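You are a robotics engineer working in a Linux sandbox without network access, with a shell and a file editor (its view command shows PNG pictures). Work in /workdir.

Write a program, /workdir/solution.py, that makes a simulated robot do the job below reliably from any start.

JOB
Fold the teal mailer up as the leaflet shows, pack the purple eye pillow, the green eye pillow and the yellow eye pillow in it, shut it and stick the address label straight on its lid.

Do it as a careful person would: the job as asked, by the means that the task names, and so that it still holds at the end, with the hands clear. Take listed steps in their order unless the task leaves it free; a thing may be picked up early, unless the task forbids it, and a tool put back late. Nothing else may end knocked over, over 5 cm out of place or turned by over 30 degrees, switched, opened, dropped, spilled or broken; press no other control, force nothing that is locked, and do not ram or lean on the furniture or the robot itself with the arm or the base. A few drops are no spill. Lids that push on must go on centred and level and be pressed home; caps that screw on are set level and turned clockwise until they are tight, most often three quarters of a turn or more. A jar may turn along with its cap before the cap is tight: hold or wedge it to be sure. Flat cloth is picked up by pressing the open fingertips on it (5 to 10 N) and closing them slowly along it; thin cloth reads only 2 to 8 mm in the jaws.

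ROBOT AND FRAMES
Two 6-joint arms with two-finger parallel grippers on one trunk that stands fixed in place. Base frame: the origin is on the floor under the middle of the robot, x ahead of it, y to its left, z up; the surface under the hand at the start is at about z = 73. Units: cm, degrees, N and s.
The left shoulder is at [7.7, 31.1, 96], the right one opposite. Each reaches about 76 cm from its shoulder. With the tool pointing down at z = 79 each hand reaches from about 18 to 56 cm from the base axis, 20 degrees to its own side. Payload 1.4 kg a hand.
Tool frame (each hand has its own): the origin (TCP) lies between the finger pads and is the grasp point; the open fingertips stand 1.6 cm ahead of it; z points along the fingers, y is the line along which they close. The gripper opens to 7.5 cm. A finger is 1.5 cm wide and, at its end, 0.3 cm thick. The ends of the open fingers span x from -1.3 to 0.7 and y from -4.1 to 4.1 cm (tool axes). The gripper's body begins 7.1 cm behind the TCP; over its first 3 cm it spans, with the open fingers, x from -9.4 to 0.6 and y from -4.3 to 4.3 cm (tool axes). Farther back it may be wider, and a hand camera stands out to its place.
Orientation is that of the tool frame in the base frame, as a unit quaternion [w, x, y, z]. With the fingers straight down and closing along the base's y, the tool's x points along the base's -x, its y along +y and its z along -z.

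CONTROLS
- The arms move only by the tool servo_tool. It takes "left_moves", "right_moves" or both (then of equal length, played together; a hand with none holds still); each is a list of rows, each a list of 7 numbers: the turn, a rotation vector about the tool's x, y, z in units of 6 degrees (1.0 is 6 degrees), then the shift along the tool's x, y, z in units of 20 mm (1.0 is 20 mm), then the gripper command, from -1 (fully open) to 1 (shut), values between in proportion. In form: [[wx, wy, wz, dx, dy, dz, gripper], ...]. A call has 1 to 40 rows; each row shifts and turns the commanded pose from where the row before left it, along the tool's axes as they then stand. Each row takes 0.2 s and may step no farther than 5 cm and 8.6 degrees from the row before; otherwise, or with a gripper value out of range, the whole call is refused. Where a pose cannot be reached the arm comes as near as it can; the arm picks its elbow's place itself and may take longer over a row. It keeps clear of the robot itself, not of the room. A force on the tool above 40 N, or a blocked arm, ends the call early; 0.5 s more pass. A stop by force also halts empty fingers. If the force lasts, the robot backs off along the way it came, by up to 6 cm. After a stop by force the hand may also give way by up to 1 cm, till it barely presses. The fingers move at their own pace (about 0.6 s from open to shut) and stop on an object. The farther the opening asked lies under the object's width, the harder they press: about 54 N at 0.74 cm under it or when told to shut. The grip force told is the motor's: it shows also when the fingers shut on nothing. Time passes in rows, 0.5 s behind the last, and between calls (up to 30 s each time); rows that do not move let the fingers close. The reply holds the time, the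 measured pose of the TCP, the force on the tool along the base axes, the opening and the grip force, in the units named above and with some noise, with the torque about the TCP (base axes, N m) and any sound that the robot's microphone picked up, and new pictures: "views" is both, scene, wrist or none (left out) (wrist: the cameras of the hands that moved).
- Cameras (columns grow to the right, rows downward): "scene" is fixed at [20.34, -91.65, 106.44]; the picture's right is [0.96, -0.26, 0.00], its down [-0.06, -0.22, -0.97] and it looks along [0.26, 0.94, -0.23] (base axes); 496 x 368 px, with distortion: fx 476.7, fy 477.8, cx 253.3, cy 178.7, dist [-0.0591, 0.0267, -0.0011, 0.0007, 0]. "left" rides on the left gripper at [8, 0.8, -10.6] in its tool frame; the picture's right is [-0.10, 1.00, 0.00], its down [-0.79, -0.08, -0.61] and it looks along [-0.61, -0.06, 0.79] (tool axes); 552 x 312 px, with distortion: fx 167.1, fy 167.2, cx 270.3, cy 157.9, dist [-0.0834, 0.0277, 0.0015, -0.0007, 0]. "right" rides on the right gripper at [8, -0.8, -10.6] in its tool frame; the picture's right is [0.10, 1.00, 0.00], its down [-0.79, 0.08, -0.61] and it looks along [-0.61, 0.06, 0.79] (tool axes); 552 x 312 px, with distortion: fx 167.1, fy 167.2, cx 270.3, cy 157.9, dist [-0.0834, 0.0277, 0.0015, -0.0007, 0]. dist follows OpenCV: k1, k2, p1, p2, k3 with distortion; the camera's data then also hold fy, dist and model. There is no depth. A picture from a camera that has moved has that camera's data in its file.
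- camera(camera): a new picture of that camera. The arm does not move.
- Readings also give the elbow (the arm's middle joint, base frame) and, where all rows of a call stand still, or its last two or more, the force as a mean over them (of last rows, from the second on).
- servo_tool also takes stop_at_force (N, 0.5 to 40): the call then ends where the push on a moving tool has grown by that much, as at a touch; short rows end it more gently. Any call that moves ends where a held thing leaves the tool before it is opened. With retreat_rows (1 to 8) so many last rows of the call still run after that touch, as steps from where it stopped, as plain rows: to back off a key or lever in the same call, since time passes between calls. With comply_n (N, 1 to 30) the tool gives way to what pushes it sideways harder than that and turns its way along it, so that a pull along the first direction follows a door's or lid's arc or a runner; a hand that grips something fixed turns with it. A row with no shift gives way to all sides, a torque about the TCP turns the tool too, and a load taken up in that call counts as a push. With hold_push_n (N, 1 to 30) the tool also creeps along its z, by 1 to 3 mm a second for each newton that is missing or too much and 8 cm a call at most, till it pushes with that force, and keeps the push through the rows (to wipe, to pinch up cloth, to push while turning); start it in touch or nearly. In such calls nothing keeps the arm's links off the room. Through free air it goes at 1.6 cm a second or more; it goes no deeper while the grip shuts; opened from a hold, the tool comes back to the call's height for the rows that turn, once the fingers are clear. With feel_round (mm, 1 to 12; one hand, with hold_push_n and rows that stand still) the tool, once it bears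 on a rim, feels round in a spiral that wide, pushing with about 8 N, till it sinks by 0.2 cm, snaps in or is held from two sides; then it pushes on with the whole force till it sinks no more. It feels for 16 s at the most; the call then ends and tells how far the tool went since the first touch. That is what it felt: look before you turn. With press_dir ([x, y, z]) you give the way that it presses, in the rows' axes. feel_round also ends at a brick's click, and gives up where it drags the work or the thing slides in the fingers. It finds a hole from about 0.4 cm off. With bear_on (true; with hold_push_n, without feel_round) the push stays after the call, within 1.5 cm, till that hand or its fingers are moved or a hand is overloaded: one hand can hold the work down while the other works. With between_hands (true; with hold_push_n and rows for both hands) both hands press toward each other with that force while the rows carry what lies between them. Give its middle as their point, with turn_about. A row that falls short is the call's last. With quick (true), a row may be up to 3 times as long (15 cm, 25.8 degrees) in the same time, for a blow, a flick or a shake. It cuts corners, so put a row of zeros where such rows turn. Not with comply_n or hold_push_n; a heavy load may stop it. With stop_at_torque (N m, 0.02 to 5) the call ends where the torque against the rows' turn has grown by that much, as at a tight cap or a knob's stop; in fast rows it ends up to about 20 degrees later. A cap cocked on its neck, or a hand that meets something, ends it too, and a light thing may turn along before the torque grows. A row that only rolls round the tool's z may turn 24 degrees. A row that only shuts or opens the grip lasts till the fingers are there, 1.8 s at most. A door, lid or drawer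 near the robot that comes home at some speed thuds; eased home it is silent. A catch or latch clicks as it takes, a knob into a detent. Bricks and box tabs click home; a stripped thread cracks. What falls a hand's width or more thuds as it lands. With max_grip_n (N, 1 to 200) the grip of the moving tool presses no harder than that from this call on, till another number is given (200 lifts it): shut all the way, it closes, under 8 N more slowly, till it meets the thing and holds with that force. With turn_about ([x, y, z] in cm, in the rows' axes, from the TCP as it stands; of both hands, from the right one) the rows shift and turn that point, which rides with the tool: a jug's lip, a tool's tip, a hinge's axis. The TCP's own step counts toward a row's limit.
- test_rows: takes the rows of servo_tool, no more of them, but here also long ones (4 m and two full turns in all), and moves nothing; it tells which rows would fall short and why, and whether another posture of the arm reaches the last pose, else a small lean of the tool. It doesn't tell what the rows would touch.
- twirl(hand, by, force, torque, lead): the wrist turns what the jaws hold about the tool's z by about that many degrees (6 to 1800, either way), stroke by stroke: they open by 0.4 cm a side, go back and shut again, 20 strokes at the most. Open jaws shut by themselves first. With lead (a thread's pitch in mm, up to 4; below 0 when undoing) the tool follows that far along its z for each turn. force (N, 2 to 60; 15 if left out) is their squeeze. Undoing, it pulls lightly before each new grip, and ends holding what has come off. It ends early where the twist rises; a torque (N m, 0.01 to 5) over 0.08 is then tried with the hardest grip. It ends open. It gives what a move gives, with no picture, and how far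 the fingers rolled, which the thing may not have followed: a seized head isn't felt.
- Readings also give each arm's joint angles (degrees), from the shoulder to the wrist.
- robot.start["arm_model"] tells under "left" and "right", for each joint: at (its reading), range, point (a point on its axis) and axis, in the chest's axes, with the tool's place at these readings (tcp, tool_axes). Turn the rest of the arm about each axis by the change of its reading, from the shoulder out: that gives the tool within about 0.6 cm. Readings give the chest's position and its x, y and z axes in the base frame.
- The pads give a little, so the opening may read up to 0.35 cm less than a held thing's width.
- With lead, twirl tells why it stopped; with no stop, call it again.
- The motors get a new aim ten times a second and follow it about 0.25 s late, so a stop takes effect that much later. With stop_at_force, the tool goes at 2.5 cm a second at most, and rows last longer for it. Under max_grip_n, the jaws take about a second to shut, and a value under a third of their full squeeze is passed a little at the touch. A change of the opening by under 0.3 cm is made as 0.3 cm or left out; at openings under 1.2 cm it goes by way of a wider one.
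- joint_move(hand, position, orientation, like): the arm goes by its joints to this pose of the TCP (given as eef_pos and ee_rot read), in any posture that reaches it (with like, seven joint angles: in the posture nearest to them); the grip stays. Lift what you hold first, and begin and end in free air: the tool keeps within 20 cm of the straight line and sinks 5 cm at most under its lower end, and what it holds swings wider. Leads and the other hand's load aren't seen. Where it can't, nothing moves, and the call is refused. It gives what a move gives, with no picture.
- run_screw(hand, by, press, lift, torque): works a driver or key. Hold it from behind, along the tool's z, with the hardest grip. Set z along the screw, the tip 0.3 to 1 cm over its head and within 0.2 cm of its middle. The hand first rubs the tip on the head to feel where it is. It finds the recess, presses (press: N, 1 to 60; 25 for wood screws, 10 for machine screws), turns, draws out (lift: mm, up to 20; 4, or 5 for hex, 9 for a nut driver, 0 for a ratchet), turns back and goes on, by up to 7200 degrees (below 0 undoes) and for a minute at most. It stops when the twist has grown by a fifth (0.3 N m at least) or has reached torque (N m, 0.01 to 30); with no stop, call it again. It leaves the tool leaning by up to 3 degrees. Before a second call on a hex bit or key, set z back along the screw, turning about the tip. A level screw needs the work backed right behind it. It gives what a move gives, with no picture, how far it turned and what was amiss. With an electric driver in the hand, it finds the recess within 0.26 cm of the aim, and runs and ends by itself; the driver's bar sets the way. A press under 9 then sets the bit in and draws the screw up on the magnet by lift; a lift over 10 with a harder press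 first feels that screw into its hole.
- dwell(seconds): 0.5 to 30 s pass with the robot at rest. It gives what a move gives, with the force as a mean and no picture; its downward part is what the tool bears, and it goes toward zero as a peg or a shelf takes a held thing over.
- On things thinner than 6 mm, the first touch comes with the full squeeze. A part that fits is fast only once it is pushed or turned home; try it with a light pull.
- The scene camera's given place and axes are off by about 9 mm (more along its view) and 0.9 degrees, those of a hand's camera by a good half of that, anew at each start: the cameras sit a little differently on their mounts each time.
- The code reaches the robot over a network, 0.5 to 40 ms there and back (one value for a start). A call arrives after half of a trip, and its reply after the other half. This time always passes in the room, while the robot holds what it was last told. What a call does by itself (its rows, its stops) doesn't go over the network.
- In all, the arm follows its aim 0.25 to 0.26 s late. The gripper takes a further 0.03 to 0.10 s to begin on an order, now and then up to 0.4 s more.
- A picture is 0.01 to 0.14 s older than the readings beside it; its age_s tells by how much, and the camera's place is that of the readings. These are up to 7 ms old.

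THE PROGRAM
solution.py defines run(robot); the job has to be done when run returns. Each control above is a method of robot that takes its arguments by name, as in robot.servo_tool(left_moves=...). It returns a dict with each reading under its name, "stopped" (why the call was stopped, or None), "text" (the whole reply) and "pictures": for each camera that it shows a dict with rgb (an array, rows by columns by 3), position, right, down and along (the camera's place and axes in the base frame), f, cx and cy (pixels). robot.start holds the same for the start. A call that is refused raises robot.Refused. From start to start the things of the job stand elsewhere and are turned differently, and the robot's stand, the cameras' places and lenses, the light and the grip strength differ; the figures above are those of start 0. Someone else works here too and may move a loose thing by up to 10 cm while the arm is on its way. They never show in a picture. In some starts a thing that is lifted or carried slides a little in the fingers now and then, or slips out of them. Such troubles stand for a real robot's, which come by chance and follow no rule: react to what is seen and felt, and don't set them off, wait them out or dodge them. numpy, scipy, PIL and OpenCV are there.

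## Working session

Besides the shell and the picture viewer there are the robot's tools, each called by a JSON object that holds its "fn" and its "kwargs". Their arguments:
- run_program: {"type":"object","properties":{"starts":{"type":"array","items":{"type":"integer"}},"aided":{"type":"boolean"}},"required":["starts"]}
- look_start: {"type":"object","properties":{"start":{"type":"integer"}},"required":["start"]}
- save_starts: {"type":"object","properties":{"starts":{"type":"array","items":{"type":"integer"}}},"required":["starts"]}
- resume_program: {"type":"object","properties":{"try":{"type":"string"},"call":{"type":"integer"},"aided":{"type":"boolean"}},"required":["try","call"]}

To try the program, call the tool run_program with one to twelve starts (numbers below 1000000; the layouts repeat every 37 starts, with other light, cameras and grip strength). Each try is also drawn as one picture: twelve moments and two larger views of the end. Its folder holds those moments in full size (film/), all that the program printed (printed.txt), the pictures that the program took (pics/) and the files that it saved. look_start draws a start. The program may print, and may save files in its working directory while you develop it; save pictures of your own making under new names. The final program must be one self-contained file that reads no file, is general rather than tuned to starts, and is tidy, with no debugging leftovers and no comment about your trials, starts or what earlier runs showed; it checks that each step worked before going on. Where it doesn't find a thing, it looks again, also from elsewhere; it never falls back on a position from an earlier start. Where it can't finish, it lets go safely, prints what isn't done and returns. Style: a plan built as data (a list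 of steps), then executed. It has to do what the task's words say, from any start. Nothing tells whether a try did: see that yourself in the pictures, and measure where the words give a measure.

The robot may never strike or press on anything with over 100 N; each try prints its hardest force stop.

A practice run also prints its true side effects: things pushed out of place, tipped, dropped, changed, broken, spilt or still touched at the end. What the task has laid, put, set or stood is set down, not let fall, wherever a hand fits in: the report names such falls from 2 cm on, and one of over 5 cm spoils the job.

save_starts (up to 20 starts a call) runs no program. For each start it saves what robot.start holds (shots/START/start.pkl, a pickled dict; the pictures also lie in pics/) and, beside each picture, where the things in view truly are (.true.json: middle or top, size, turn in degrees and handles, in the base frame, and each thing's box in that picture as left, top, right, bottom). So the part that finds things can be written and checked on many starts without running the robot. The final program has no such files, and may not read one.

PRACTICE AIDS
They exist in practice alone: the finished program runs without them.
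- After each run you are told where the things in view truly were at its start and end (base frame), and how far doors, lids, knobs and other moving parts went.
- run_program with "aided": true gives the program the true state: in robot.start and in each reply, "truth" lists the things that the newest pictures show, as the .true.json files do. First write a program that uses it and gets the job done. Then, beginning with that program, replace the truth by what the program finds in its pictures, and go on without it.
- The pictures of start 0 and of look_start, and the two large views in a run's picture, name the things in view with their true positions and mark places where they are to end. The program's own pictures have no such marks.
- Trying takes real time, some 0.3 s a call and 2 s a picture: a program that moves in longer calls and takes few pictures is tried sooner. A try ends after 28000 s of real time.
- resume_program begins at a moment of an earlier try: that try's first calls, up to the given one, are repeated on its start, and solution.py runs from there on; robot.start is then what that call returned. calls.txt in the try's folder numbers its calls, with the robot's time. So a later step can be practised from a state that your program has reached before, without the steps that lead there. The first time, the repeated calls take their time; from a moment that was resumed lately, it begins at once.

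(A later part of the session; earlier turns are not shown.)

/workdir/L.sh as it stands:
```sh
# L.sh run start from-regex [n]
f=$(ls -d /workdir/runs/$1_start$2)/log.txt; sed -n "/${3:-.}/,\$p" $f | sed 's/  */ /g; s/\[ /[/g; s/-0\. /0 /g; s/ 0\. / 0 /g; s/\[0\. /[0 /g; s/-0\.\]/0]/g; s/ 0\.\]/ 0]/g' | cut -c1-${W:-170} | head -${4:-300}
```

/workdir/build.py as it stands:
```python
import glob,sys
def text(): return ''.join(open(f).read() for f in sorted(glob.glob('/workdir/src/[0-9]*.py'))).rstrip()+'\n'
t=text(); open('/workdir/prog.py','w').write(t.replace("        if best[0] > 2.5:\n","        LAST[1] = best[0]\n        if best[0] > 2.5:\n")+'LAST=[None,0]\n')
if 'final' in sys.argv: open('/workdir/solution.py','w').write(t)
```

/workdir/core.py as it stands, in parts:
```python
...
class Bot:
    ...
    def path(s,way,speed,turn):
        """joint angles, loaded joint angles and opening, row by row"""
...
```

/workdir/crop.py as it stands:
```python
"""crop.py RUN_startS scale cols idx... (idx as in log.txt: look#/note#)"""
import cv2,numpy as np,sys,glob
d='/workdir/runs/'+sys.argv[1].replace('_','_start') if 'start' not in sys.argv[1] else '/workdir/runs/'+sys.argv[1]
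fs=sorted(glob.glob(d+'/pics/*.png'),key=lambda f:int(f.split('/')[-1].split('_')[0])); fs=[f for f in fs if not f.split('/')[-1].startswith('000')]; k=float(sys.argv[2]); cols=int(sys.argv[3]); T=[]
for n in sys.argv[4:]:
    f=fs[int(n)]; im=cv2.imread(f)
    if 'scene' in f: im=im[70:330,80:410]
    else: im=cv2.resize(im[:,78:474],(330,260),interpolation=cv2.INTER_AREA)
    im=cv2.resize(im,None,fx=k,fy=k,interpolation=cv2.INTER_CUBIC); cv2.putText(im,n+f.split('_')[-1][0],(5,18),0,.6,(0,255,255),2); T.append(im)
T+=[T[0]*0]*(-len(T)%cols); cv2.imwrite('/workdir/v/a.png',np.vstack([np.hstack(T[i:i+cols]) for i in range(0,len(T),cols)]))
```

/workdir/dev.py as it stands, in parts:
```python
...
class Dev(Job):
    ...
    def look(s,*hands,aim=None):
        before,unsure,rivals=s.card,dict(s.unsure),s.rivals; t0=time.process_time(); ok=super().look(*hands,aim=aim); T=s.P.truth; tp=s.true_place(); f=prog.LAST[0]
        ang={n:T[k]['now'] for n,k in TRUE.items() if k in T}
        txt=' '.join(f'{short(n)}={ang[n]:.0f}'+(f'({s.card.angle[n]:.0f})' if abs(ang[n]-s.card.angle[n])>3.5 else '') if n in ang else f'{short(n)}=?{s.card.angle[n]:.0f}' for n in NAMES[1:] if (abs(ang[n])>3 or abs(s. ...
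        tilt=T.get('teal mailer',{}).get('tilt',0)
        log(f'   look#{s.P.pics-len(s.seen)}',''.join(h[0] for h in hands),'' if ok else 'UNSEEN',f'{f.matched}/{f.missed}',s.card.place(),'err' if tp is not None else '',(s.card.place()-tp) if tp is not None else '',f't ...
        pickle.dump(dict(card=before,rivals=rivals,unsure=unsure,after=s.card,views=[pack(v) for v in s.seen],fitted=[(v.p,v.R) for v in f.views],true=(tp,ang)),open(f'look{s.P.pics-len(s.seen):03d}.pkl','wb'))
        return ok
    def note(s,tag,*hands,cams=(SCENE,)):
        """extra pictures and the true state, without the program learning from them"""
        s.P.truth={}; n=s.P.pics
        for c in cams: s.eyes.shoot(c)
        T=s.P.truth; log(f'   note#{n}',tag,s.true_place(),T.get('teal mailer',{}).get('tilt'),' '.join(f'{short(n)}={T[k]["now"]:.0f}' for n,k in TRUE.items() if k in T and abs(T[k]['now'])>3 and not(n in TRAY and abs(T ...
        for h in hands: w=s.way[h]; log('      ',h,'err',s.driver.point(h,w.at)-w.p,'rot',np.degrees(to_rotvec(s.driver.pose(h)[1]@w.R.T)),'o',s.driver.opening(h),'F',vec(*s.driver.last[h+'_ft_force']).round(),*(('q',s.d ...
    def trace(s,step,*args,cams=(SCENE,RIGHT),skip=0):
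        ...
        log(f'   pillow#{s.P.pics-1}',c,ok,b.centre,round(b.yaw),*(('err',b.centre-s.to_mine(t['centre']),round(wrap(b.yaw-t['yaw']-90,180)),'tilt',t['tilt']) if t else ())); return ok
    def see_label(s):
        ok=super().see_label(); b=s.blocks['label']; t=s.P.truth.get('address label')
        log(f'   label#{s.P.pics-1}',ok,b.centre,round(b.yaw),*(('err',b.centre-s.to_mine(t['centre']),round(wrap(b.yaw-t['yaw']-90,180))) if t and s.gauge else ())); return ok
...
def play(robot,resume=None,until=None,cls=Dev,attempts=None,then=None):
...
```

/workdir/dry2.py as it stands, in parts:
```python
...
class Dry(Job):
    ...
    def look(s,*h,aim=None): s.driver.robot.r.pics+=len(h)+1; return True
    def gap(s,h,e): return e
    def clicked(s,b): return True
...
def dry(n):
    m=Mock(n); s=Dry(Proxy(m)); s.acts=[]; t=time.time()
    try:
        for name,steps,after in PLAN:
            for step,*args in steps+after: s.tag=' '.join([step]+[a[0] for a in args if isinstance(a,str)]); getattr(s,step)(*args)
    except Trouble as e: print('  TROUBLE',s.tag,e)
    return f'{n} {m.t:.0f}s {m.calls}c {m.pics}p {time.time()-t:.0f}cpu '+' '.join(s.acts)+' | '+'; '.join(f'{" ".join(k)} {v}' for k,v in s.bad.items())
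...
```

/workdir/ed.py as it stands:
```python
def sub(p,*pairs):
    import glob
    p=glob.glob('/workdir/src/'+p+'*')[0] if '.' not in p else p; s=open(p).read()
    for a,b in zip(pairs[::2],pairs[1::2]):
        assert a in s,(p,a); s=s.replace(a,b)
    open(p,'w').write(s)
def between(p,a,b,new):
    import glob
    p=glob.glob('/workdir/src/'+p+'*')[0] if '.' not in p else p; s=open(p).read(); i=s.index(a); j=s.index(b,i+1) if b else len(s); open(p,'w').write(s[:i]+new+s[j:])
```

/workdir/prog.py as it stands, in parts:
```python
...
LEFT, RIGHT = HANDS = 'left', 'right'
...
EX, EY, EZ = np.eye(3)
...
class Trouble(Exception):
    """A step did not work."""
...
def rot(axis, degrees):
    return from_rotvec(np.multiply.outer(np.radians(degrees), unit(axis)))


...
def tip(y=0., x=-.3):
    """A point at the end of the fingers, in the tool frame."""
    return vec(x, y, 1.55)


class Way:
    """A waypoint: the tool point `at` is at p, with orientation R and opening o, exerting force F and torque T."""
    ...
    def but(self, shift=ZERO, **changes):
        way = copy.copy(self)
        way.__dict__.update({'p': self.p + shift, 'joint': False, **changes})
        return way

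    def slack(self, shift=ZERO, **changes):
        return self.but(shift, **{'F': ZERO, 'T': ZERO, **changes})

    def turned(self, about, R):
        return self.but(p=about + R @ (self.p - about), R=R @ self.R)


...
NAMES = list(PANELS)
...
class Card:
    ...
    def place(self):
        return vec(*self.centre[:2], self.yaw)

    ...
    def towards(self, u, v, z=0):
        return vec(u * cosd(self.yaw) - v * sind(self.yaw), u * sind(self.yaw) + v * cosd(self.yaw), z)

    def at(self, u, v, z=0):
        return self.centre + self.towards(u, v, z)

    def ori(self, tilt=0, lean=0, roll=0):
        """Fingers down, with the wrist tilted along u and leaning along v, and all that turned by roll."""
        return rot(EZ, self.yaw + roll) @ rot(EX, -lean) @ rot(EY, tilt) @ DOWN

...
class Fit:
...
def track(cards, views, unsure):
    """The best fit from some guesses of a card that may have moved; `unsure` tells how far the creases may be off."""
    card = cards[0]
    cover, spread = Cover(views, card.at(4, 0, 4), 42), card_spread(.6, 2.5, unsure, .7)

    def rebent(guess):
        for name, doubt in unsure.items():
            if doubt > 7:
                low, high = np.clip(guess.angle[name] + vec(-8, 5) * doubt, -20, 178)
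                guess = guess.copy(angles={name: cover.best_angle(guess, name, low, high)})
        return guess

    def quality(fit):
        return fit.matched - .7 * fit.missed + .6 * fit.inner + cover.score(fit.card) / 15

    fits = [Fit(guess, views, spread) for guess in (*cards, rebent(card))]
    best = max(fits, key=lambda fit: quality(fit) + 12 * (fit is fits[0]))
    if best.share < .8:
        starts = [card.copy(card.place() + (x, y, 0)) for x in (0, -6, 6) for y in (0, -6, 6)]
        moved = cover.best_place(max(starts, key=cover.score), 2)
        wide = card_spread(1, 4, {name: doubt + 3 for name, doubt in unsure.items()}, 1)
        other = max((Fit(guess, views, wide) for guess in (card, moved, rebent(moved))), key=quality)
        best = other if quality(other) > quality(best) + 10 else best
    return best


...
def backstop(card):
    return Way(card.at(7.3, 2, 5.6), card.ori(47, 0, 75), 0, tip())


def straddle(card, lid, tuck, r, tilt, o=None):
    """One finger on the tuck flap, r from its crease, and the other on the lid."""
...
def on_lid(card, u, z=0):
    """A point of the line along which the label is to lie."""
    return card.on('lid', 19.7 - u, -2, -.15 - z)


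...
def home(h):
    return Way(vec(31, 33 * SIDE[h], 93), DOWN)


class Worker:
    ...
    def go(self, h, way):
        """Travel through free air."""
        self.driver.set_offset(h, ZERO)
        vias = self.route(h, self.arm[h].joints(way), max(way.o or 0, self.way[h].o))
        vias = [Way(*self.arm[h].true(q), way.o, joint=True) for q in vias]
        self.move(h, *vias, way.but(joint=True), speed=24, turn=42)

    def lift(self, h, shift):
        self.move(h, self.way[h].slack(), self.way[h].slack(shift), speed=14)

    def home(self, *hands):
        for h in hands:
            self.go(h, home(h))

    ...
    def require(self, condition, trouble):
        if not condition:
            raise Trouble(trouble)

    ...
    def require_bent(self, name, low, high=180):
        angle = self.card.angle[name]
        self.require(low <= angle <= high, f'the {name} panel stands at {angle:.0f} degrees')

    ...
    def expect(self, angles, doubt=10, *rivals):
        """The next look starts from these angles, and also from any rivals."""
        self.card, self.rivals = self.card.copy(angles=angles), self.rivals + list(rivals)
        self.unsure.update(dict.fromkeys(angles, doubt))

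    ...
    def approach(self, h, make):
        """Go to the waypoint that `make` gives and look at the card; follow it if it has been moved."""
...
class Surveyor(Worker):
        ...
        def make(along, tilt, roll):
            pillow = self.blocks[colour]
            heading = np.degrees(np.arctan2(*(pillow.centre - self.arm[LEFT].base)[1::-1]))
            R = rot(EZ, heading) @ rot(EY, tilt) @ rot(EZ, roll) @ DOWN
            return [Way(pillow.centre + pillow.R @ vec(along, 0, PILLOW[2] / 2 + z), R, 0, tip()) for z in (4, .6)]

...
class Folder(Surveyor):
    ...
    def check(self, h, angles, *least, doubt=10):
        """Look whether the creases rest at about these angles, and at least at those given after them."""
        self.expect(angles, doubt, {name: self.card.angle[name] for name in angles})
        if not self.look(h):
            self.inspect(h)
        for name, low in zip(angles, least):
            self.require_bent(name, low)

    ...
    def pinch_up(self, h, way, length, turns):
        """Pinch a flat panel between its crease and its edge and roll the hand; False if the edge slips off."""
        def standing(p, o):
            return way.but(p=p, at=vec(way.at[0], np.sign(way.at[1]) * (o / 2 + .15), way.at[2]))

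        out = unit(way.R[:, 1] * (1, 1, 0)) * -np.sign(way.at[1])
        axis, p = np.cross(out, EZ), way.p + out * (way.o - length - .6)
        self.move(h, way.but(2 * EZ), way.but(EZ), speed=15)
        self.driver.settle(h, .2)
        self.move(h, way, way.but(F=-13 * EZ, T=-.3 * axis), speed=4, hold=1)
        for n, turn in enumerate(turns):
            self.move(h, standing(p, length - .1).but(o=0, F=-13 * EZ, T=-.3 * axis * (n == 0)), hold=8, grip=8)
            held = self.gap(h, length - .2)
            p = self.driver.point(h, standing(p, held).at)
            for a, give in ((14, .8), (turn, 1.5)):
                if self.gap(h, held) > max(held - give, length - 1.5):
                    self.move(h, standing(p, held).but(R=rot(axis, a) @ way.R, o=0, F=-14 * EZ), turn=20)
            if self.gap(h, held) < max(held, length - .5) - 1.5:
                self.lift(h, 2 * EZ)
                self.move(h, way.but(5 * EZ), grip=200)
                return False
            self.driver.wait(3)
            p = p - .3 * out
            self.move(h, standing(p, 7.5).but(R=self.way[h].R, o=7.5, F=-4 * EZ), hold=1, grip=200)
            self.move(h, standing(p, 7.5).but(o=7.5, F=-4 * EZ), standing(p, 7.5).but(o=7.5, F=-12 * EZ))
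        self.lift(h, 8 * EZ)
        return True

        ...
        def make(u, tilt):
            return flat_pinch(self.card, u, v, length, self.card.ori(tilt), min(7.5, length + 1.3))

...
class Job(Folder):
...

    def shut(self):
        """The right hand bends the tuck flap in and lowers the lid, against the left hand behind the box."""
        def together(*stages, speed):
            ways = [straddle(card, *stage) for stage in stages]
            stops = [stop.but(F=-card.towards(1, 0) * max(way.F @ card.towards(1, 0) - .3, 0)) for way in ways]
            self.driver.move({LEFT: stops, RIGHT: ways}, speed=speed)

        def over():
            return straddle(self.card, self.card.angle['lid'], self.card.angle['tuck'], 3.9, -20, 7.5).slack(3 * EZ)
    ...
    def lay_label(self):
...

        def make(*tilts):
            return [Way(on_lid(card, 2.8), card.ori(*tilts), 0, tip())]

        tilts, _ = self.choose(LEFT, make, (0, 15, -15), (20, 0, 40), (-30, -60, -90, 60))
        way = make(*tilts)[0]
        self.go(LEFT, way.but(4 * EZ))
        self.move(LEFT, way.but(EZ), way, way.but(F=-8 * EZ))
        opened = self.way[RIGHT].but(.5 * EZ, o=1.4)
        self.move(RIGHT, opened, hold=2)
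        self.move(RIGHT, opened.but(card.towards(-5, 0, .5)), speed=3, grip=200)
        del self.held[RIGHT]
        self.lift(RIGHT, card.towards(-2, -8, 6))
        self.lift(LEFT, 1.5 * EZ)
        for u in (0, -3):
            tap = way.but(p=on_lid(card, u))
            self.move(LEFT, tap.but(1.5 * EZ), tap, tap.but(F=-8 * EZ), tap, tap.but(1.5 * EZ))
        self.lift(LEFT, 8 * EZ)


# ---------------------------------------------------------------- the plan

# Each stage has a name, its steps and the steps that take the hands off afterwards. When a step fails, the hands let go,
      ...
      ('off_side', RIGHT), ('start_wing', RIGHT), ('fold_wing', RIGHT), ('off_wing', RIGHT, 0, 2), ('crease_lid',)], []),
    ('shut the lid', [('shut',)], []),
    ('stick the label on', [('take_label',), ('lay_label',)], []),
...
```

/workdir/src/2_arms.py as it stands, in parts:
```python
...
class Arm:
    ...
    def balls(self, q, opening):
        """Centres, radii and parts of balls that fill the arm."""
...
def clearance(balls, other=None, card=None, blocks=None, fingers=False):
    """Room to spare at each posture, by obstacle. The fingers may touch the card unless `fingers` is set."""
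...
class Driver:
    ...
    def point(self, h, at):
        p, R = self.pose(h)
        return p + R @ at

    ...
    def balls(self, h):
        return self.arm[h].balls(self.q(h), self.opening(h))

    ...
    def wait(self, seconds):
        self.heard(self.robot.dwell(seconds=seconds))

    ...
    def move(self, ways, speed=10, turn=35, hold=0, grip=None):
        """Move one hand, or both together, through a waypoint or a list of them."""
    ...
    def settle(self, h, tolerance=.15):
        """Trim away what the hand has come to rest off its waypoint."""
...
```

{"fn": "resume_program", "kwargs": {"try": "091_start5", "call": 630, "aided": true}}

```text
start 5: the program ran to its end; ended at 972 s after 69 calls; force stops 0; side effects: none; picture: runs/093_start5/film.png
truly, at the start (base frame, cm): teal mailer middle [35.6, 0.4, 73.1], turned -100.0 degrees; eye pillow middle [29.8, 38.3, 73.9], turned -24.0 degrees; teal mailer inside top [36.0, 0.3, 73.3], turned -100.0 degrees; eye pillow middle [43.6, 35.6, 73.9], turned -1.0 degrees; eye pillow middle [60.0, 21.2, 73.9], turned -94.0 degrees; address label middle [53.7, -32.0, 80.5], turned -79.0 degrees; teal mailer left front ear middle [28.3, 15.3, 73.1], turned to -0.0 degrees (shut 90.0, open 0.0); teal mailer left inner wall middle [39.3, 21.3, 73.1], turned to 0.0 degrees (shut 90.0, open 0.0); teal mailer left wall top middle [38.7, 17.8, 73.1], turned to 0.0 degrees (shut 90.0, open 0.0); teal mailer left outer wall middle [38.0, 14.3, 73.1], turned to 0.0 degrees (shut 90.0, open 0.0); teal mailer right front ear middle [23.6, -11.2, 73.1], turned to -0.0 degrees (shut 90.0, open 0.0); teal mailer front wall middle [25.9, 2.1, 73.1], turned to 0.0 degrees (shut 90.0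, open 0.0); teal mailer right outer wall middle [33.2, -13.5, 73.1], turned to 0.0 degrees (shut 90.0, open 0.0); teal mailer right wall top middle [32.5, -17.1, 73.1], turned to 0.0 degrees (shut 90.0, open 0.0); teal mailer right inner wall middle [31.9, -20.5, 73.1], turned to 0.0 degrees (shut 90.0, open 0.0); teal mailer left back ear middle [47.6, 12.0, 73.1], turned to 0.0 degrees (shut 90.0, open 0.0)
truly, at the end (base frame, cm): teal mailer middle [44.1, 2.2, 73.1], turned -80.0 degrees; eye pillow middle [44.9, 2.1, 74.2], turned -171.0 degrees; teal mailer inside top [44.5, 2.3, 73.3], turned -80.0 degrees; eye pillow middle [44.7, 2.3, 76.0], turned -171.0 degrees; eye pillow middle [44.8, 3.2, 77.8], turned 9.0 degrees; address label middle [53.7, -32.0, 80.5], turned -79.0 degrees; teal mailer tuck flap middle [37.6, 1.1, 86.7], turned to 54.7 degrees (shut 90.0, open 0.0); teal mailer lid middle [45.4, 2.4, 83.6], turned to 51.3 degrees (shut 90.0, open 0.0); teal mailer left lid wing middle [42.4, 11.2, 81.8], turned to 103.1 degrees (shut 90.0, open 0.0); teal mailer right lid wing middle [45.5, -7.2, 81.8], turned to 94.0 degrees (shut 90.0, open 0.0); teal mailer front wall middle [37.6, 1.1, 76.4], turned to 91.1 degrees (shut 90.0, open 0.0); teal mailer back wall middle [50.6, 3.3, 76.4], turned to 91.2 degrees (shut 90.0, open 0.0); teal mailer left back ear middle [45.9, 13.2, 76.2], turned to 89.6 degrees (shut 90.0, open 0.0); teal mailer left wall top middle [42.3, 12.6, 79.7], turned to 89.7 degrees (shut 90.0, open 0.0); teal mailer right wall top middle [45.9, -8.2, 79.7], turned to 76.2 degrees (shut 90.0, open 0.0); teal mailer left inner wall middle [42.4, 12.2, 76.5], turned to 89.7 degrees (shut 90.0, open 0.0)
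truly, parts that move: teal mailer left front ear turns from 90 (shut) to 0 (open) degrees: -0 at the start, -0 to 170.9 on the way, 89.6 at the end; teal mailer left inner wall turns from 90 (shut) to 0 (open) degrees: 0 at the start, -0.3 to 111.8 on the way, 89.7 at the end; teal mailer left wall top turns from 90 (shut) to 0 (open) degrees: 0 at the start, -0.2 to 99.5 on the way, 89.7 at the end; teal mailer left outer wall turns from 90 (shut) to 0 (open) degrees: 0 at the start, 0 to 90.4 on the way, 89.6 at the end; teal mailer right front ear turns from 90 (shut) to 0 (open) degrees: -0 at the start, -0.1 to 166.6 on the way, 89.6 at the end; teal mailer front wall turns from 90 (shut) to 0 (open) degrees: 0 at the start, 0 to 91.2 on the way, 91.1 at the end; teal mailer right outer wall turns from 90 (shut) to 0 (open) degrees: 0 at the start, -0.1 to 90.5 on the way, 89.7 at the end; teal mailer right wall top turns from 90 (shut) to 0 (open) degrees: 0 at the start, -1.8 to 79.9 on the way, 76.2 at the end
```

```bash
cd /workdir; sh L.sh 093 5 . 70 | sed 's/ Rt=[0-9]* Ri=[0-9]*//'
```

```text
 look#0 r 336/33 [46.4 2.5 11.7] err [-0.1 0 0.3] lid=25 tuck=46(52) Lw=104(91) off [0 0 -0.3]
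 note#2 shut 3 [46.5 2.5 11.4] 0 lid=26 tuck=46 Lw=103
 left err [0.1 -0.1 -0.2] rot [0 -0.5 0.1] o 0.0 F [3. 0 -1.]
 note#4 shut 4 [46.5 2.5 11.4] 0 lid=26 tuck=46 Lw=103
 right err [-0.2 0.2 -0.3] rot [-0.3 0.3 0 ] o 7.49 F [-4. -3. -2.]
 note#6 shut 5 [46.4 2.5 11.4] 0 lid=26 tuck=46 Lw=103
 left err [0 0 -0.2] rot [0.1 0.1 0.1] o 0.0 F [0 0 0]
 note#8 shut 6 [46.4 2.5 11.4] 0 lid=26 tuck=46 Lw=103
 left err [0 -0.1 0 ] rot [0.1 0 0 ] o 0.0 F [1. 0 -1.]
 note#10 shut 7 [46.4 2.5 11.4] 0 lid=26 tuck=46 Lw=103
 right err [0.1 0.2 0.1] rot [0.1 -0.2 -0.1] o 7.49 F [1. 2. 1.]
 note#12 shut 8 [46.4 2.5 11.4] 0 lid=26 tuck=46 Lw=103 Rw=94
 right err [0 -0.1 -0.4] rot [-0.3 0.2 -0.1] o 7.49 F [2. 2. 1.]
 note#14 shut 9 [46.4 2.5 11.4] 0 lid=26 tuck=46 Lw=103
 right err [0 -0.1 0 ] rot [-0.1 0 -0.1] o 7.49 F [0 0 -2.]
 note#16 shut 10 [46.3 2.5 11.4] 0 lid=47 tuck=79 Lw=103 Rw=94
 left err [-0.2 -0.1 0.2] rot [0.3 0.7 0 ] o 0.0 F [3. 0 -2.]
 right err [0.7 -0.1 0.6] rot [0.3 -1. -0.3] o 7.49 F [0 -1. 2.]
 note#18 shut 11 [46.3 2.5 11.4] 0 lid=49 tuck=115 Lw=103 Rw=94
 left err [-0.4 -0.1 0.2] rot [0.5 1.3 -0.1] o 0.0 F [4. 1. 0]
 right err [0.6 -0.3 0.7] rot [-0.4 -1.1 -0.7] o 3.89 F [-5. -1. 4.]
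 note#20 shut 12 [46.3 2.5 11.4] 0 lid=49 tuck=115 Lw=103 Rw=94
 left err [-0.3 -0.1 0.2] rot [0.2 0.7 -0.2] o 0.0 F [3. 1. 1.]
 note#22 shut 13 [46.3 2.5 11.4] 0 lid=49 tuck=115 Lw=103 Rw=94
 left err [-0.2 -0.1 0.2] rot [-0.4 0.3 -0.5] o 0.0 F [6. 1. 0]
 note#24 shut 14 [46.3 2.5 11.4] 0 lid=49 tuck=115 Lw=103 Rw=94
 left err [-0.2 -0.1 0 ] rot [-0.5 0.5 -0.3] o 0.0 F [2. 1. 0]
 note#26 shut 15 [46.3 2.5 11.4] 0 lid=51 tuck=115 Lw=103 Rw=94
 right err [0.5 -0.3 0.3] rot [0 -1. -0.4] o 3.89 F [-3. 0 3.]
 note#28 shut 16 [46.3 2.5 11.4] 0 lid=52 tuck=115 Lw=103 Rw=94
 right err [0.2 -0.2 0 ] rot [-0.6 -0.5 -0.3] o 3.89 F [-2. -2. 3.]
 note#30 shut 17 [46.3 2.5 11.4] 0 lid=52 tuck=115 Lw=103 Rw=94
 right err [0.2 -0.2 0 ] rot [-0.4 -0.3 -0.2] o 3.86 F [-2. -1. 3.]
 note#32 shut 18 [46.4 2.6 11.4] 0 lid=55 tuck=115 Lw=103 Rw=94
 left err [-0.2 -0.1 -0.1] rot [-0.5 0.3 -0.1] o 0.0 F [0 1. 1.]
 right err [1. 0.4 1.2] rot [0.9 -2. -0.5] o 4.98 F [-6. -2. 5.]
 note#34 shut 19 [45.3 2.6 11.4] 0 lid=63 tuck=100 Lw=103 Rt=76 Rw=94
 left err [0.8 0.1 0 ] rot [-0.2 -1.7 0.6] o 0.0 F [-1. 0 1.]
 right err [-0.3 0.8 0.2] rot [1.2 0.6 0.8] o 6.04 F [1. -1. 3.]
 note#36 shut 20 [44.4 2.4 9.4] 0 lid=85 tuck=60 Lw=103 Rw=94
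 right err [-0.3 0.8 0 ] rot [1.6 1.3 -0.1] o 6.01 F [-1. -1. 5.]
 note#38 shut 21 [44.4 2.4 9.4] 0 lid=87 tuck=51 Lw=103 Rw=94
 right err [-0.5 0.8 -0.4] rot [1.5 2.1 0.3] o 6.01 F [1. 1. 13.]
 note#40 shut 22 [44.1 2.3 9.4] 0 lid=51 tuck=55 Lw=103 Rw=94
 right err [-1. 0.4 -0.5] rot [1.4 2.6 0.3] o 5.97 F [0 0 0]
 note#42 shut 23 [44.1 2.3 9.4] 0 lid=51 tuck=55 Lw=103 Rt=76 Rw=94
 left err [1. 0.6 -0.3] rot [0.3 -1.9 0.8] o 0.0 F [4. -1. -1.]
 look#44 r 239/149 [43.9 2.3 9.5] err [-0.1 -0.1 0.1] lid=51(94) tuck=55(90) Lw=103(90) Rw=94(90) 
```

```bash
cd /workdir; python3 crop.py 093_5 1.4 3 31 33 35 30 32 34
```

```text
(no output)
```

View /workdir/v/a.png

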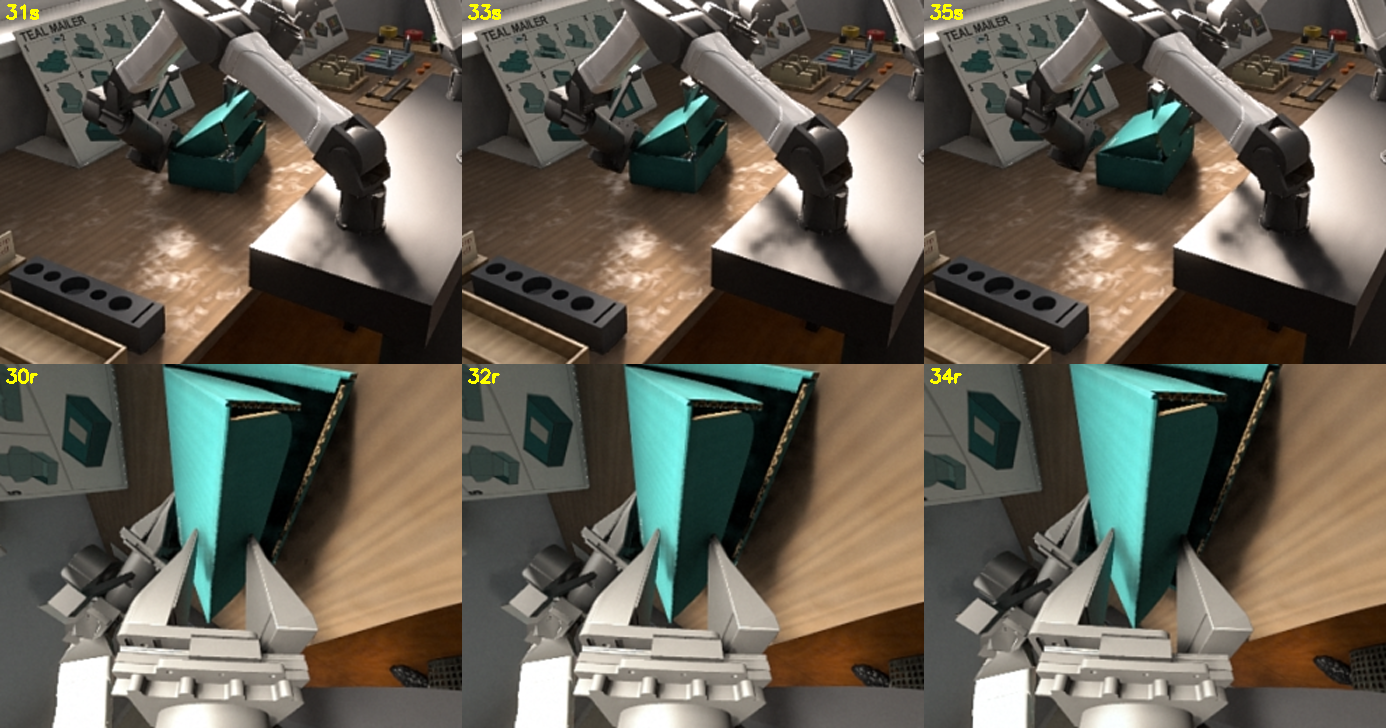

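```bash
cd /workdir; python3 - <<'E'
from ed import *
between('8c',"    def shut(self):","    def see_label(",'''    def bend_tuck(self):
        """The right hand pinches the tuck flap towards the lid, against the left hand behind the box."""
        def together(*stages, speed):
            ways = [straddle(card, *stage) for stage in stages]
            stops = [stop.but(F=-card.towards(1, 0) * max(way.F @ card.towards(1, 0) - .3, 0)) for way in ways]
            self.driver.move({LEFT: stops, RIGHT: ways}, speed=speed)

        def over():
            return straddle(self.card, self.card.angle['lid'], self.card.angle['tuck'], 3.9, -20, 7.5).slack(3 * EZ)

        self.go(LEFT, backstop(self.card).but(self.card.towards(1.5, 0, 1)))
        self.approach(RIGHT, over)
        card, stop, a = self.card, backstop(self.card), self.card.angle['lid']
        self.move(LEFT, stop)
        self.move(RIGHT, over().but(-2.4 * EZ))
        for h in HANDS:
            self.driver.settle(h)
        together((max(a, 42), 56, 3.9, -20, 7.5), (max(a, 50), 62, 3.9, -20, 7.5), (55, 72, 3.8, -20, 7.5), speed=5)
        together((56, 85, 3.7, -22), (56, 100, 3.6, -24), (56, 114, 3.5, -24), speed=4)
        self.driver.move({LEFT: stop, RIGHT: self.way[RIGHT].slack(F=-1.5 * EZ)}, hold=2)
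        self.expect({'lid': 53, 'tuck': 114}, 6, {'lid': a, 'tuck': 52})

    def lower_lid(self):
        """Turn the pinched lid down until the tuck flap has gone in behind the front wall."""
        for _ in range(5):
            self.require(self.look(RIGHT), 'the mailer is not in sight')
            self.require_bent('tuck', 102, 140)
            a = self.card.angle['lid']
            if a >= 69:
                return
            step, way = min(73 - a, 12), self.way[RIGHT]
            self.move(RIGHT, way.turned(self.card.at(6.65, 0, 6.66), rot(self.card.towards(0, -1), step)), speed=4,
                      hold=2)
            self.expect({'lid': a + .8 * step, 'tuck': self.card.angle['tuck']}, 4)
        raise Trouble('the lid does not go down')

    def press_lid(self):
        """The front finger lets the tuck flap go and the rear one pushes the lid home."""
        card, way = self.card, self.way[RIGHT]
        side, hinge = -np.sign(way.at[1]), card.at(6.65, 0, 6.66)
        way = way.but(p=way.point(tip(side * way.o / 2)), o=6, at=tip(3 * side), F=-2.5 * EZ)
        self.move(RIGHT, way, hold=2)
        for a, tilt, push in ((80, -22, 3), (90, -5, 5)):
            p = way.turned(hinge, rot(card.towards(0, -1), a - card.angle['lid'])).p
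            self.move(RIGHT, way.but(p=p, R=straddle(card, a, 90, 3, tilt).R, F=-push * EZ), speed=4)
        self.move(RIGHT, self.way[RIGHT].but(F=-15 * EZ), hold=3)
        self.lift(RIGHT, 8 * EZ)
        self.lift(LEFT, card.towards(1, 3, 7))
        self.expect({'tuck': 90, 'left wing': 90, 'right wing': 90}, 3, {'lid': 50, 'tuck': 55})
        self.check(RIGHT, {'lid': 90}, 86, doubt=8)

''')
sub('9_',"[('shut',)]","[('bend_tuck',), ('lower_lid',), ('press_lid',)]")
sub('4_s',"""    def rebent(guess):
        for name, doubt in unsure.items():
            if doubt > 7:
""","""    def rebent(guess, more=0):
        for name in NAMES:
            doubt = unsure.get(name, -more) + more
            if doubt > 7:
""","(card, moved, rebent(moved))","(card, moved, rebent(card, 6), rebent(moved, 6))")
E
python3 build.py; cat > solution.py <<'E'
import sys; sys.path.insert(0,'/workdir')
from dev import *
def then(s): s.trace('bend_tuck',skip=9); s.trace('lower_lid'); s.trace('press_lid'); s.driver.wait(20); s.note('later')
def run(robot): play(robot,resume=('091_start5',630),then=then)
E
```

```text
(no output)
```

{"fn": "resume_program", "kwargs": {"try": "091_start5", "call": 630, "aided": true}}

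```text
start 5: the program ran to its end; ended at 993 s after 48 calls; force stops 0; side effects: none; picture: runs/094_start5/film.png
truly, at the start (base frame, cm): teal mailer middle [35.6, 0.4, 73.1], turned -100.0 degrees; eye pillow middle [29.8, 38.3, 73.9], turned -24.0 degrees; teal mailer inside top [36.0, 0.3, 73.3], turned -100.0 degrees; eye pillow middle [43.6, 35.6, 73.9], turned -1.0 degrees; eye pillow middle [60.0, 21.2, 73.9], turned -94.0 degrees; address label middle [53.7, -32.0, 80.5], turned -79.0 degrees; teal mailer left front ear middle [28.3, 15.3, 73.1], turned to -0.0 degrees (shut 90.0, open 0.0); teal mailer left inner wall middle [39.3, 21.3, 73.1], turned to 0.0 degrees (shut 90.0, open 0.0); teal mailer left wall top middle [38.7, 17.8, 73.1], turned to 0.0 degrees (shut 90.0, open 0.0); teal mailer left outer wall middle [38.0, 14.3, 73.1], turned to 0.0 degrees (shut 90.0, open 0.0); teal mailer right front ear middle [23.6, -11.2, 73.1], turned to -0.0 degrees (shut 90.0, open 0.0); teal mailer front wall middle [25.9, 2.1, 73.1], turned to 0.0 degrees (shut 90.0, open 0.0); teal mailer right outer wall middle [33.2, -13.5, 73.1], turned to 0.0 degrees (shut 90.0, open 0.0); teal mailer right wall top middle [32.5, -17.1, 73.1], turned to 0.0 degrees (shut 90.0, open 0.0); teal mailer right inner wall middle [31.9, -20.5, 73.1], turned to 0.0 degrees (shut 90.0, open 0.0); teal mailer left back ear middle [47.6, 12.0, 73.1], turned to 0.0 degrees (shut 90.0, open 0.0)
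truly, at the end (base frame, cm): teal mailer middle [45.5, 2.2, 73.1], turned -79.0 degrees; eye pillow middle [46.1, 3.2, 77.8], turned 11.0 degrees; teal mailer lid middle [45.5, 2.2, 79.4], turned to 90.9 degrees (shut 90.0, open 0.0); teal mailer left wall top middle [43.4, 12.5, 79.7], turned to 89.7 degrees (shut 90.0, open 0.0); teal mailer back wall middle [52.0, 3.5, 76.4], turned to 91.2 degrees (shut 90.0, open 0.0); teal mailer left lid wing middle [43.7, 11.2, 77.0], turned to 103.1 degrees (shut 90.0, open 0.0); teal mailer front wall middle [39.0, 0.9, 76.4], turned to 89.2 degrees (shut 90.0, open 0.0); teal mailer tuck flap middle [39.2, 0.9, 76.3], turned to 88.8 degrees (shut 90.0, open 0.0); teal mailer left inner wall middle [43.5, 12.1, 76.5], turned to 89.7 degrees (shut 90.0, open 0.0); teal mailer left outer wall middle [43.4, 12.8, 76.4], turned to 89.6 degrees (shut 90.0, open 0.0); teal mailer right wall top middle [47.6, -8.1, 79.7], turned to 76.2 degrees (shut 90.0, open 0.0); teal mailer right lid wing middle [47.4, -7.1, 77.0], turned to 94.0 degrees (shut 90.0, open 0.0); teal mailer right inner wall middle [47.5, -7.7, 76.6], turned to 103.0 degrees (shut 90.0, open 0.0); teal mailer right outer wall middle [47.7, -8.4, 76.4], turned to 89.7 degrees (shut 90.0, open 0.0); mailer leaflet middle [79.1, -2.0, 86.3], turned -90.0 degrees; label feeder middle [57.4, -31.3, 76.7], turned -79.0 degrees
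truly, parts that move: teal mailer left front ear turns from 90 (shut) to 0 (open) degrees: -0 at the start, -0 to -0 on the way, -0 at the end; teal mailer left inner wall turns from 90 (shut) to 0 (open) degrees: 0 at the start, 0 to 89.7 on the way, 89.7 at the end; teal mailer left wall top turns from 90 (shut) to 0 (open) degrees: 0 at the start, 0 to 89.7 on the way, 89.7 at the end; teal mailer left outer wall turns from 90 (shut) to 0 (open) degrees: 0 at the start, 0 to 89.6 on the way, 89.6 at the end; teal mailer right front ear turns from 90 (shut) to 0 (open) degrees: -0 at the start, -0 to 89.6 on the way, 89.6 at the end; teal mailer front wall turns from 90 (shut) to 0 (open) degrees: 0 at the start, 0 to 89.5 on the way, 89.2 at the end; teal mailer right outer wall turns from 90 (shut) to 0 (open) degrees: 0 at the start, 0 to 89.7 on the way, 89.7 at the end; teal mailer right wall top turns from 90 (shut) to 0 (open) degrees: 0 at the start, 0 to 76.2 on the way, 76.2 at the end
```

```bash
cd /workdir; sh L.sh 094 5 . 70 | sed 's/ Rt=[0-9]*//; s/ Ri=[0-9]*//'
```

```text
 look#0 r 334/34 [46.4 2.5 11.6] err [-0.1 0 0.2] lid=25 tuck=46(52) Lw=104(91)(89) Rw=94 off [0 0 -0.3]
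 note#2 bend_tuck 10 [46.4 2.5 11.4] 0 lid=47 tuck=112 Lw=103 Rw=94
 left err [0 0.1 0.2] rot [0.4 0.2 0 ] o 0.0 F [0 0 0]
 right err [0.5 -0.2 0.8] rot [0.2 -0.7 -0.4] o 4.09 F [-1. 1. 2.]
 look#4 r 255/63 [46.3 2.5 12.2] err [0 0 0.8] lid=47 tuck=112 Lw=103(92)(89) Rw=94 
 note#6 lower_lid 1 [46.4 2.5 11.4] 0 lid=62 tuck=109 Lw=103 Rw=94
 right err [-0.1 -0.4 0.5] rot [-0.6 0.2 -0.4] o 4.09 F [-1. -1. 3.]
 look#8 r 316/35 [46.3 2.5 12.2] err [-0.1 0 0.8] lid=62 tuck=109 Lw=103(92)(89) Rw=94 
 note#10 lower_lid 2 [46.5 2.5 12.4] 0 lid=73 tuck=106 Lw=103 Rw=94
 right err [-0.3 -0.5 0 ] rot [-1.1 1.3 -0.1] o 4.06 F [-2. -1. 2.]
 look#12 r 319/42 [46.4 2.5 12.6] err [-0.1 0 0.2] lid=73 tuck=106 Lw=103(92)(89) Rw=94 
 note#14 press_lid 1 [46.5 2.6 12.4] 0 lid=71 tuck=106 Lw=103 Rw=94
 right err [0.8 0 1.3] rot [0.5 -1.8 -1. ] o 5.94 F [-1. 0 6.]
 note#16 press_lid 2 [45.7 2.4 11.4] 0 lid=70 tuck=101 Lw=103 Rw=94
 right err [0.7 0.1 0.7] rot [1. -1.1 -0.4] o 6.01 F [-1. -2. 2.]
 note#18 press_lid 3 [45.7 2.4 11.4] 0 lid=87 tuck=92 Lw=103 Rw=94
 right err [0.3 -0.1 -0.1] rot [0.5 0.4 -0.1] o 5.97 F [-1. 0 1.]
 note#20 press_lid 4 [45.5 2.3 10.4] 0 lid=91 tuck=89 Lw=103 Rw=94
 right err [-0.3 -0.2 -0.8] rot [0.1 1.9 0.1] o 6.01 F [0 1. 11.]
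 note#22 press_lid 5 [45.5 2.3 10.4] 0 lid=91 tuck=89 Lw=103 Rw=94
 right err [0.3 0.1 0.7] rot [1. -0.2 0.1] o 5.97 F [0 0 0]
 note#24 press_lid 6 [45.5 2.3 10.4] 0 lid=91 tuck=89 Lw=103 Rw=94
 left err [0.1 0.1 0.4] rot [0.2 -0.3 -0.3] o 0.0 F [-1. 0 0]
 look#26 r 415/17 [45.3 2.5 10.9] err [-0.2 0.2 0.6] lid=91 tuck=89 Lw=103(90)(89) Rw=94(90) 
 note#28 later [45.5 2.3 10.4] 0 lid=91 tuck=89 Lw=103 Rw=94
```

```bash
cd /workdir; cat src/6_things*; sed -n '126,$p' src/8a*
```

```text
# ---------------------------------------------------------------- seeing the other things

COLOURS = {'purple': lambda a, b: np.minimum(-b, a + .1) / .15,
           'green': lambda a, b: np.minimum(-a, b + .2 * a) / .12,
           'yellow': lambda a, b: np.minimum(b - 1.2 * a - .05, .5 - 2 * np.abs(a - .16)) / .15}
PILLOW, LABEL, FEEDER, FOAM = (11.8, 5.4, 1.8), (9, 6, .3), (12, 12, 7.5), (23.4, 5.6, 4.6)


class Mosaic:
    """Some views blended on a level square, with rows along x and columns along y."""

    def __init__(self, views, centre, half, step):
        self.step, ticks = step, np.arange(-int(half / step), int(half / step) + 1) * step
        self.points = centre + np.stack(np.meshgrid(ticks, ticks, 0, indexing='ij'), -1)[:, :, 0]
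        layers, weights = [], []
        for view in views:
            sight = self.points - view.p
            layers.append(sample(view.rgb, view.project(self.points)))
            weights.append(view.shows(self.points) * view.focus[0] ** 2 * -sight[..., 2] / norm(sight) ** 3)
        weights = np.array(weights)
        weights *= weights > .25 * weights.max(0)
        self.seen = weights.sum(0) > 0
        self.light = np.log((weights[..., None] * layers).sum(0) / (weights.sum(0)[..., None] + 1e-9) + 10)

    def chroma(self):
        return self.light[..., 0] - self.light[..., 1], self.light[..., 1] - self.light[..., 2]

    def mean(self, feature, yaw, size, offset=(0, 0)):
        """Round each point, the mean of what is seen of a feature in a rectangle that is turned by yaw."""
        reach = int((norm(vec(*size)) / 2 + norm(vec(*offset))) / self.step) + 1
        grid = np.moveaxis(np.mgrid[-reach:reach + 1, -reach:reach + 1], 0, -1) * self.step @ rot(EZ, yaw)[:2, :2]
        kernel = np.clip((vec(*size) / 2 - np.abs(grid - offset)) / self.step + .5, 0, 1).prod(-1)
        total, seen = (cv2.filter2D(np.float32(layer), -1, np.float32(kernel / kernel.sum()), borderType=0)
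                       for layer in (feature * self.seen, self.seen))
        return total / np.maximum(seen, .2), seen

    def best(self, score, yaws):
        scores = np.array([score(yaw) for yaw in yaws])
        i, row, column = np.unravel_index(scores.argmax(), scores.shape)
        return self.points[row, column], yaws[i], scores.max()


def search(views, centre, half, scorer, yaws):
    """The place, yaw and score of the best match in a square: first coarsely, then finely."""
    mosaic = Mosaic(views, centre, half, .4)
    place, yaw, _ = mosaic.best(scorer(mosaic), yaws)
    mosaic = Mosaic(views, place, 10, .125)
    return mosaic.best(scorer(mosaic), yaw + np.arange(-7., 8))


def find_pillow(views, colour, centre, half):
    def scorer(mosaic):
        feature = np.clip(COLOURS[colour](*mosaic.chroma()), 0, 1)

        def score(yaw):
            inside, seen = mosaic.mean(feature, yaw, (11.6, 5.5))
            return (2 * inside - 1.9 * mosaic.mean(feature, yaw, (14.2, 8.5))[0]) * np.minimum(seen + .3, 1)
        return score

    place, yaw, score = search(views, centre, half, scorer, np.arange(-90., 90, 7.5))
    return Block(place, yaw, PILLOW, 0) if score > .25 else None


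def find_label(views, centre, half):
    """The label is brighter than what lies beyond each of its sides."""
    def scorer(mosaic):
        bright = mosaic.light.min(-1)
        white = np.clip((bright - np.percentile(bright[mosaic.seen], 50) - .1) / .3, 0, 1) if mosaic.seen.any() else 0

        def score(yaw):
            sides = []
            for out, size in ((vec(4.5, 0), (.5, 5)), (vec(0, 3), (8, .5))):
                for k in (1, -1):
                    (inner, _), (outer, seen) = (mosaic.mean(bright, yaw, size, k * (out + d * unit(out)))
                                                 for d in (-.25, .4))
                    sides.append(np.tanh((inner - outer) * 3) * (seen > .3))
            return (np.mean(sides, 0) + np.min(sides, 0) / 2) * mosaic.mean(white, yaw, LABEL[:2])[0]
        return score

    place, yaw, score = search(views, centre, half, scorer, np.arange(-90., 90, 6))
    return Block(place, yaw, LABEL) if score > .2 else None


def feeder_under(label):
    return Block(vec(*label.centre[:2], TABLE + FEEDER[2] / 2) + label.R @ vec(3.8, 0, 0), label.yaw, FEEDER)


def find_foam(views):
    """The dark block that bounds the free part of the table on the left."""
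    mosaic = Mosaic(views, (42, 50, TABLE), 28, .4)
    bright, warm = mosaic.light.mean(-1), sum(mosaic.chroma())
    warm = np.clip(1 + (warm - np.median(warm[mosaic.seen])) / .2, 0, 1)

    def score(yaw):
        (cool, seen), (dark, _) = (mosaic.mean(f, yaw, FOAM[:2]) for f in (1 - warm, bright))
        (wood, _), (lit, _) = (mosaic.mean(f, yaw, (FOAM[0], 2), (0, -3.8)) for f in (warm, bright))
        return cool * wood * seen * np.clip(.3 + 2 * (lit - dark), 0, 1) * (mosaic.points[..., 1] > 30)

    place, yaw, score = mosaic.best(score, [0])
    return Block(place + FOAM[2] / 2 * EZ, yaw, FOAM) if score > .25 else None


    def clear_pillows(self):
        """Lay aside the pillows that would be in the way."""
        balls = self.needed_room()
        for _ in range(2):
            for colour in sorted(COLOURS, key=lambda colour: self.blocks[colour].centre[0]):
                room = (self.blocks[colour].distance(balls[:, :3]) - balls[:, 3]).min()
                spots = [spot for left, spot in self.parking(colour, balls) if left > room + 1] if room < 0 else []
                if spots:
                    self.transfer(colour, spots[:6], 55) or self.drag(colour)

    def pillow_grips(self, colour, spots, steepest):
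        """How to grip a pillow and how to set it down at one of the spots; None if there is no room for that."""
        pillow, card = self.blocks.pop(colour), self.card.raised()

        def take(*grip):
            return [pillow_grip(pillow, *grip).but(z * EZ) for z in (0, 4)]

        def put(spot, *grip):
            return [pillow_grip(spot, *grip).but(z * EZ, o=6.3) for z in (0, 4)]

        found = None
        for tilt in (t for t in (0, -10, 10, -20, 20, -32, 32, -44, 44, -55, 55) if abs(t) <= steepest):
            grip, room = self.choose(LEFT, take, (0, 180), [tilt], [0], (0, 8, -8), (0, 14, -14), card=card)
            if room > 0:
                goal, room = self.choose(LEFT, put, spots, (180, 0), [tilt], [0], (0, -8, 8, -12, 12), card=card)
                if room > 0:
                    found = grip, put(*goal)[0].but(o=0), goal[0]
                    break
        self.blocks[colour] = pillow
        return found

    def see_pillow(self, colour):
        """Look closely at a pillow; tells whether it still lies where it was thought to."""
        before = self.blocks[colour]
        now = find_pillow(self.views(LEFT), colour, before.centre, 15) or self.seek(colour)
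        now.yaw = before.yaw + wrap(now.yaw - before.yaw, 180)
        self.blocks[colour] = Block(now.centre, now.yaw, PILLOW, 0)
        return norm(now.centre - before.centre) < 1.5 and abs(now.yaw - before.yaw) < 8

    def transfer(self, colour, spots, steepest):
        """Take a pillow to one of the spots; False if it cannot be gripped for that."""
        for _ in range(4):
            found = self.pillow_grips(colour, spots, steepest)
            if not found:
                return False
            grip, goal, spot = found
            self.go(LEFT, pillow_grip(self.blocks[colour], *grip).but(7 * EZ))
            if self.see_pillow(colour) and self.carry_pillow(colour, pillow_grip(self.blocks[colour], *grip), goal):
                self.blocks[colour] = spot
                return True
        raise Trouble(f'the {colour} pillow keeps getting away')

    def carry_pillow(self, colour, way, goal):
        """Tells whether the pillow stayed in the fingers until it was set down."""
        def holds():
            return abs(self.gap(LEFT, 5.1) - 5.2) < .8

        self.move(LEFT, way.but(3 * EZ), way.but(.3 * EZ))
        self.driver.settle(LEFT, .25)
        self.move(LEFT, way, way.but(o=0), hold=6, grip=12)
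        self.move(LEFT, way.but(4.5 * EZ, o=0), speed=12)
        pillow, walled = self.blocks.pop(colour), self.card.raised() is not None
        try:
            if holds():
                self.arm[LEFT].load = pillow_balls(pillow, way)
                self.go(LEFT, goal.but(vec(0, 0, TABLE + 9.5 - goal.p[2] if walled else 4.5)))
            arrived = holds()
            if arrived:
                self.move(LEFT, goal.but(1.5 * EZ), goal, speed=7)
                self.driver.settle(LEFT, .25)
                arrived = holds()
        finally:
            self.arm[LEFT].load, self.blocks[colour] = np.zeros((0, 5)), pillow
        self.move(LEFT, self.way[LEFT].but(o=6.3), hold=2)
        self.move(LEFT, self.way[LEFT].but(self.way[LEFT].R[:, 2] * (-8 if walled else -4)), grip=200)
        if not arrived:
            self.blocks[colour] = self.seek(colour)
        return arrived

    def drag(self, colour):
        """Draw a pillow that cannot be gripped where it lies towards the middle of the left arm's reach."""
        def make(along, tilt, roll):
            pillow = self.blocks[colour]
            heading = np.degrees(np.arctan2(*(pillow.centre - self.arm[LEFT].base)[1::-1]))
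            R = rot(EZ, heading) @ rot(EY, tilt) @ rot(EZ, roll) @ DOWN
            return [Way(pillow.centre + pillow.R @ vec(along, 0, PILLOW[2] / 2 + z), R, 0, tip()) for z in (4, .6)]

        goal = vec(42, self.blocks['foam'].centre[1] - 15, TABLE)
        nearer = np.sign((goal - self.blocks[colour].centre) @ self.blocks[colour].R[:, 0])
        grip, _ = self.choose(LEFT, make, (3 * nearer, 0), (0, -20, -35, -50, 20), (0, 30, -30))
        self.go(LEFT, make(*grip)[0])
        self.see_pillow(colour)
        way, towards = make(*grip)[1].but(-.6 * EZ), (goal - self.blocks[colour].centre) * (1, 1, 0)
        shift = unit(towards) * min(norm(towards), 9)
        self.move(LEFT, way.but(2 * EZ), way, way.but(F=-3 * EZ), way.but(shift, F=-3 * EZ), speed=5)
        self.lift(LEFT, 6 * EZ)
        self.blocks[colour].centre += shift
        self.see_pillow(colour)
```

```bash
cd /workdir; python3 - <<'E'
from ed import *
sub('8c',"if a >= 69:","if a >= 70:","min(73 - a, 12)","min(74 - a, 12)","F=-2.5 * EZ)\n        self.move(RIGHT, way, hold=2)","F=-4 * EZ)\n        self.move(RIGHT, way, hold=2)","((80, -22, 3), (90, -5, 5))","((80, -22, 4), (90, -5, 5))","(56, 114, 3.5, -24), speed=4","(56, 117, 3.5, -24), speed=4")
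between('8c',"        def make(*tilts):\n            return [Way(on_lid","xxxx" if 0 else None,'''        def make(*tilts):
            return [Way(on_lid(card, 2.8), card.ori(*tilts), 0, tip())]

        tilts, _ = self.choose(LEFT, make, (0, 15, -15), (20, 0, 40), (-30, -60, -90, 60))
        way = make(*tilts)[0]
        self.go(LEFT, way.but(4 * EZ))
        self.move(LEFT, way.but(EZ), way, way.but(F=-8 * EZ))
        opened = self.way[RIGHT].but(.5 * EZ, o=1.4)
        self.move(RIGHT, opened, hold=2)
        self.move(RIGHT, opened.but(card.towards(-5, 0, .5)), speed=3, grip=200)
        del self.held[RIGHT]
        self.lift(RIGHT, card.towards(-2, -8, 6))
        self.home(RIGHT)
        self.lift(LEFT, 1.5 * EZ)
        for u in (0, -3):
            tap = way.but(p=on_lid(card, u))
            self.move(LEFT, tap.but(1.5 * EZ), tap, tap.but(F=-8 * EZ), tap, tap.but(1.5 * EZ))
        self.lift(LEFT, 8 * EZ)


''')
E
python3 build.py; sed -i 's/    def gap(s,h,e): return e/    def gap(s,h,e): return e\n    def lower_lid(s): s.card.angle["lid"]=56; w=s.way[RIGHT]; s.move(RIGHT,w.turned(s.card.at(6.65,0,6.66),rot(s.card.towards(0,-1),26))); s.card.angle["lid"]=74/' dry2.py; cat > t1.py <<'E'
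from dry2 import *
class D2(Dry):
    def choose(s,h,make,*c,**k):
        r=super().choose(h,make,*c,**k)
        if s.tag=='lay_label': print('choose',r,'swing',s.held,s.card.place())
        return r
    def move(s,h,*w,**k):
        super().move(h,*w,**k)
        if s.tag=='lay_label': print('  ',h,round(clearance(s.arm[LEFT].balls(s.driver.aim[LEFT],0),s.arm[RIGHT].balls(s.driver.aim[RIGHT],0))['arm']+2.2,1),end='')
import dry2; dry2.Dry=D2; os.chdir('/tmp/mock')
for n in (32,31): print(dry2.dry(n))
E
python3 t1.py
```

```text
   right 10.6   right 14.3choose ([0, 20, 60], np.float64(0.2)) swing {'right': -30} [45.  2.  8.]
   left 5.4   left 3.6   right 3.2   right 6.4   right 3.6   right 22.6   left 22.0   left 21.6   left 21.2   left 19.732 554s 268c 92p 9cpu  | take_label r label -0.7
   right 15.0   right 18.0choose ([0, 20, 60], np.float64(0.2)) swing {'right': -15} [45.  2.  8.]
   left 5.8   left 4.0   right 3.7   right 7.1   right 3.9   right 22.6   left 22.0   left 21.6   left 21.2   left 19.731 545s 266c 92p 9cpu  | take_label r label -0.7
```

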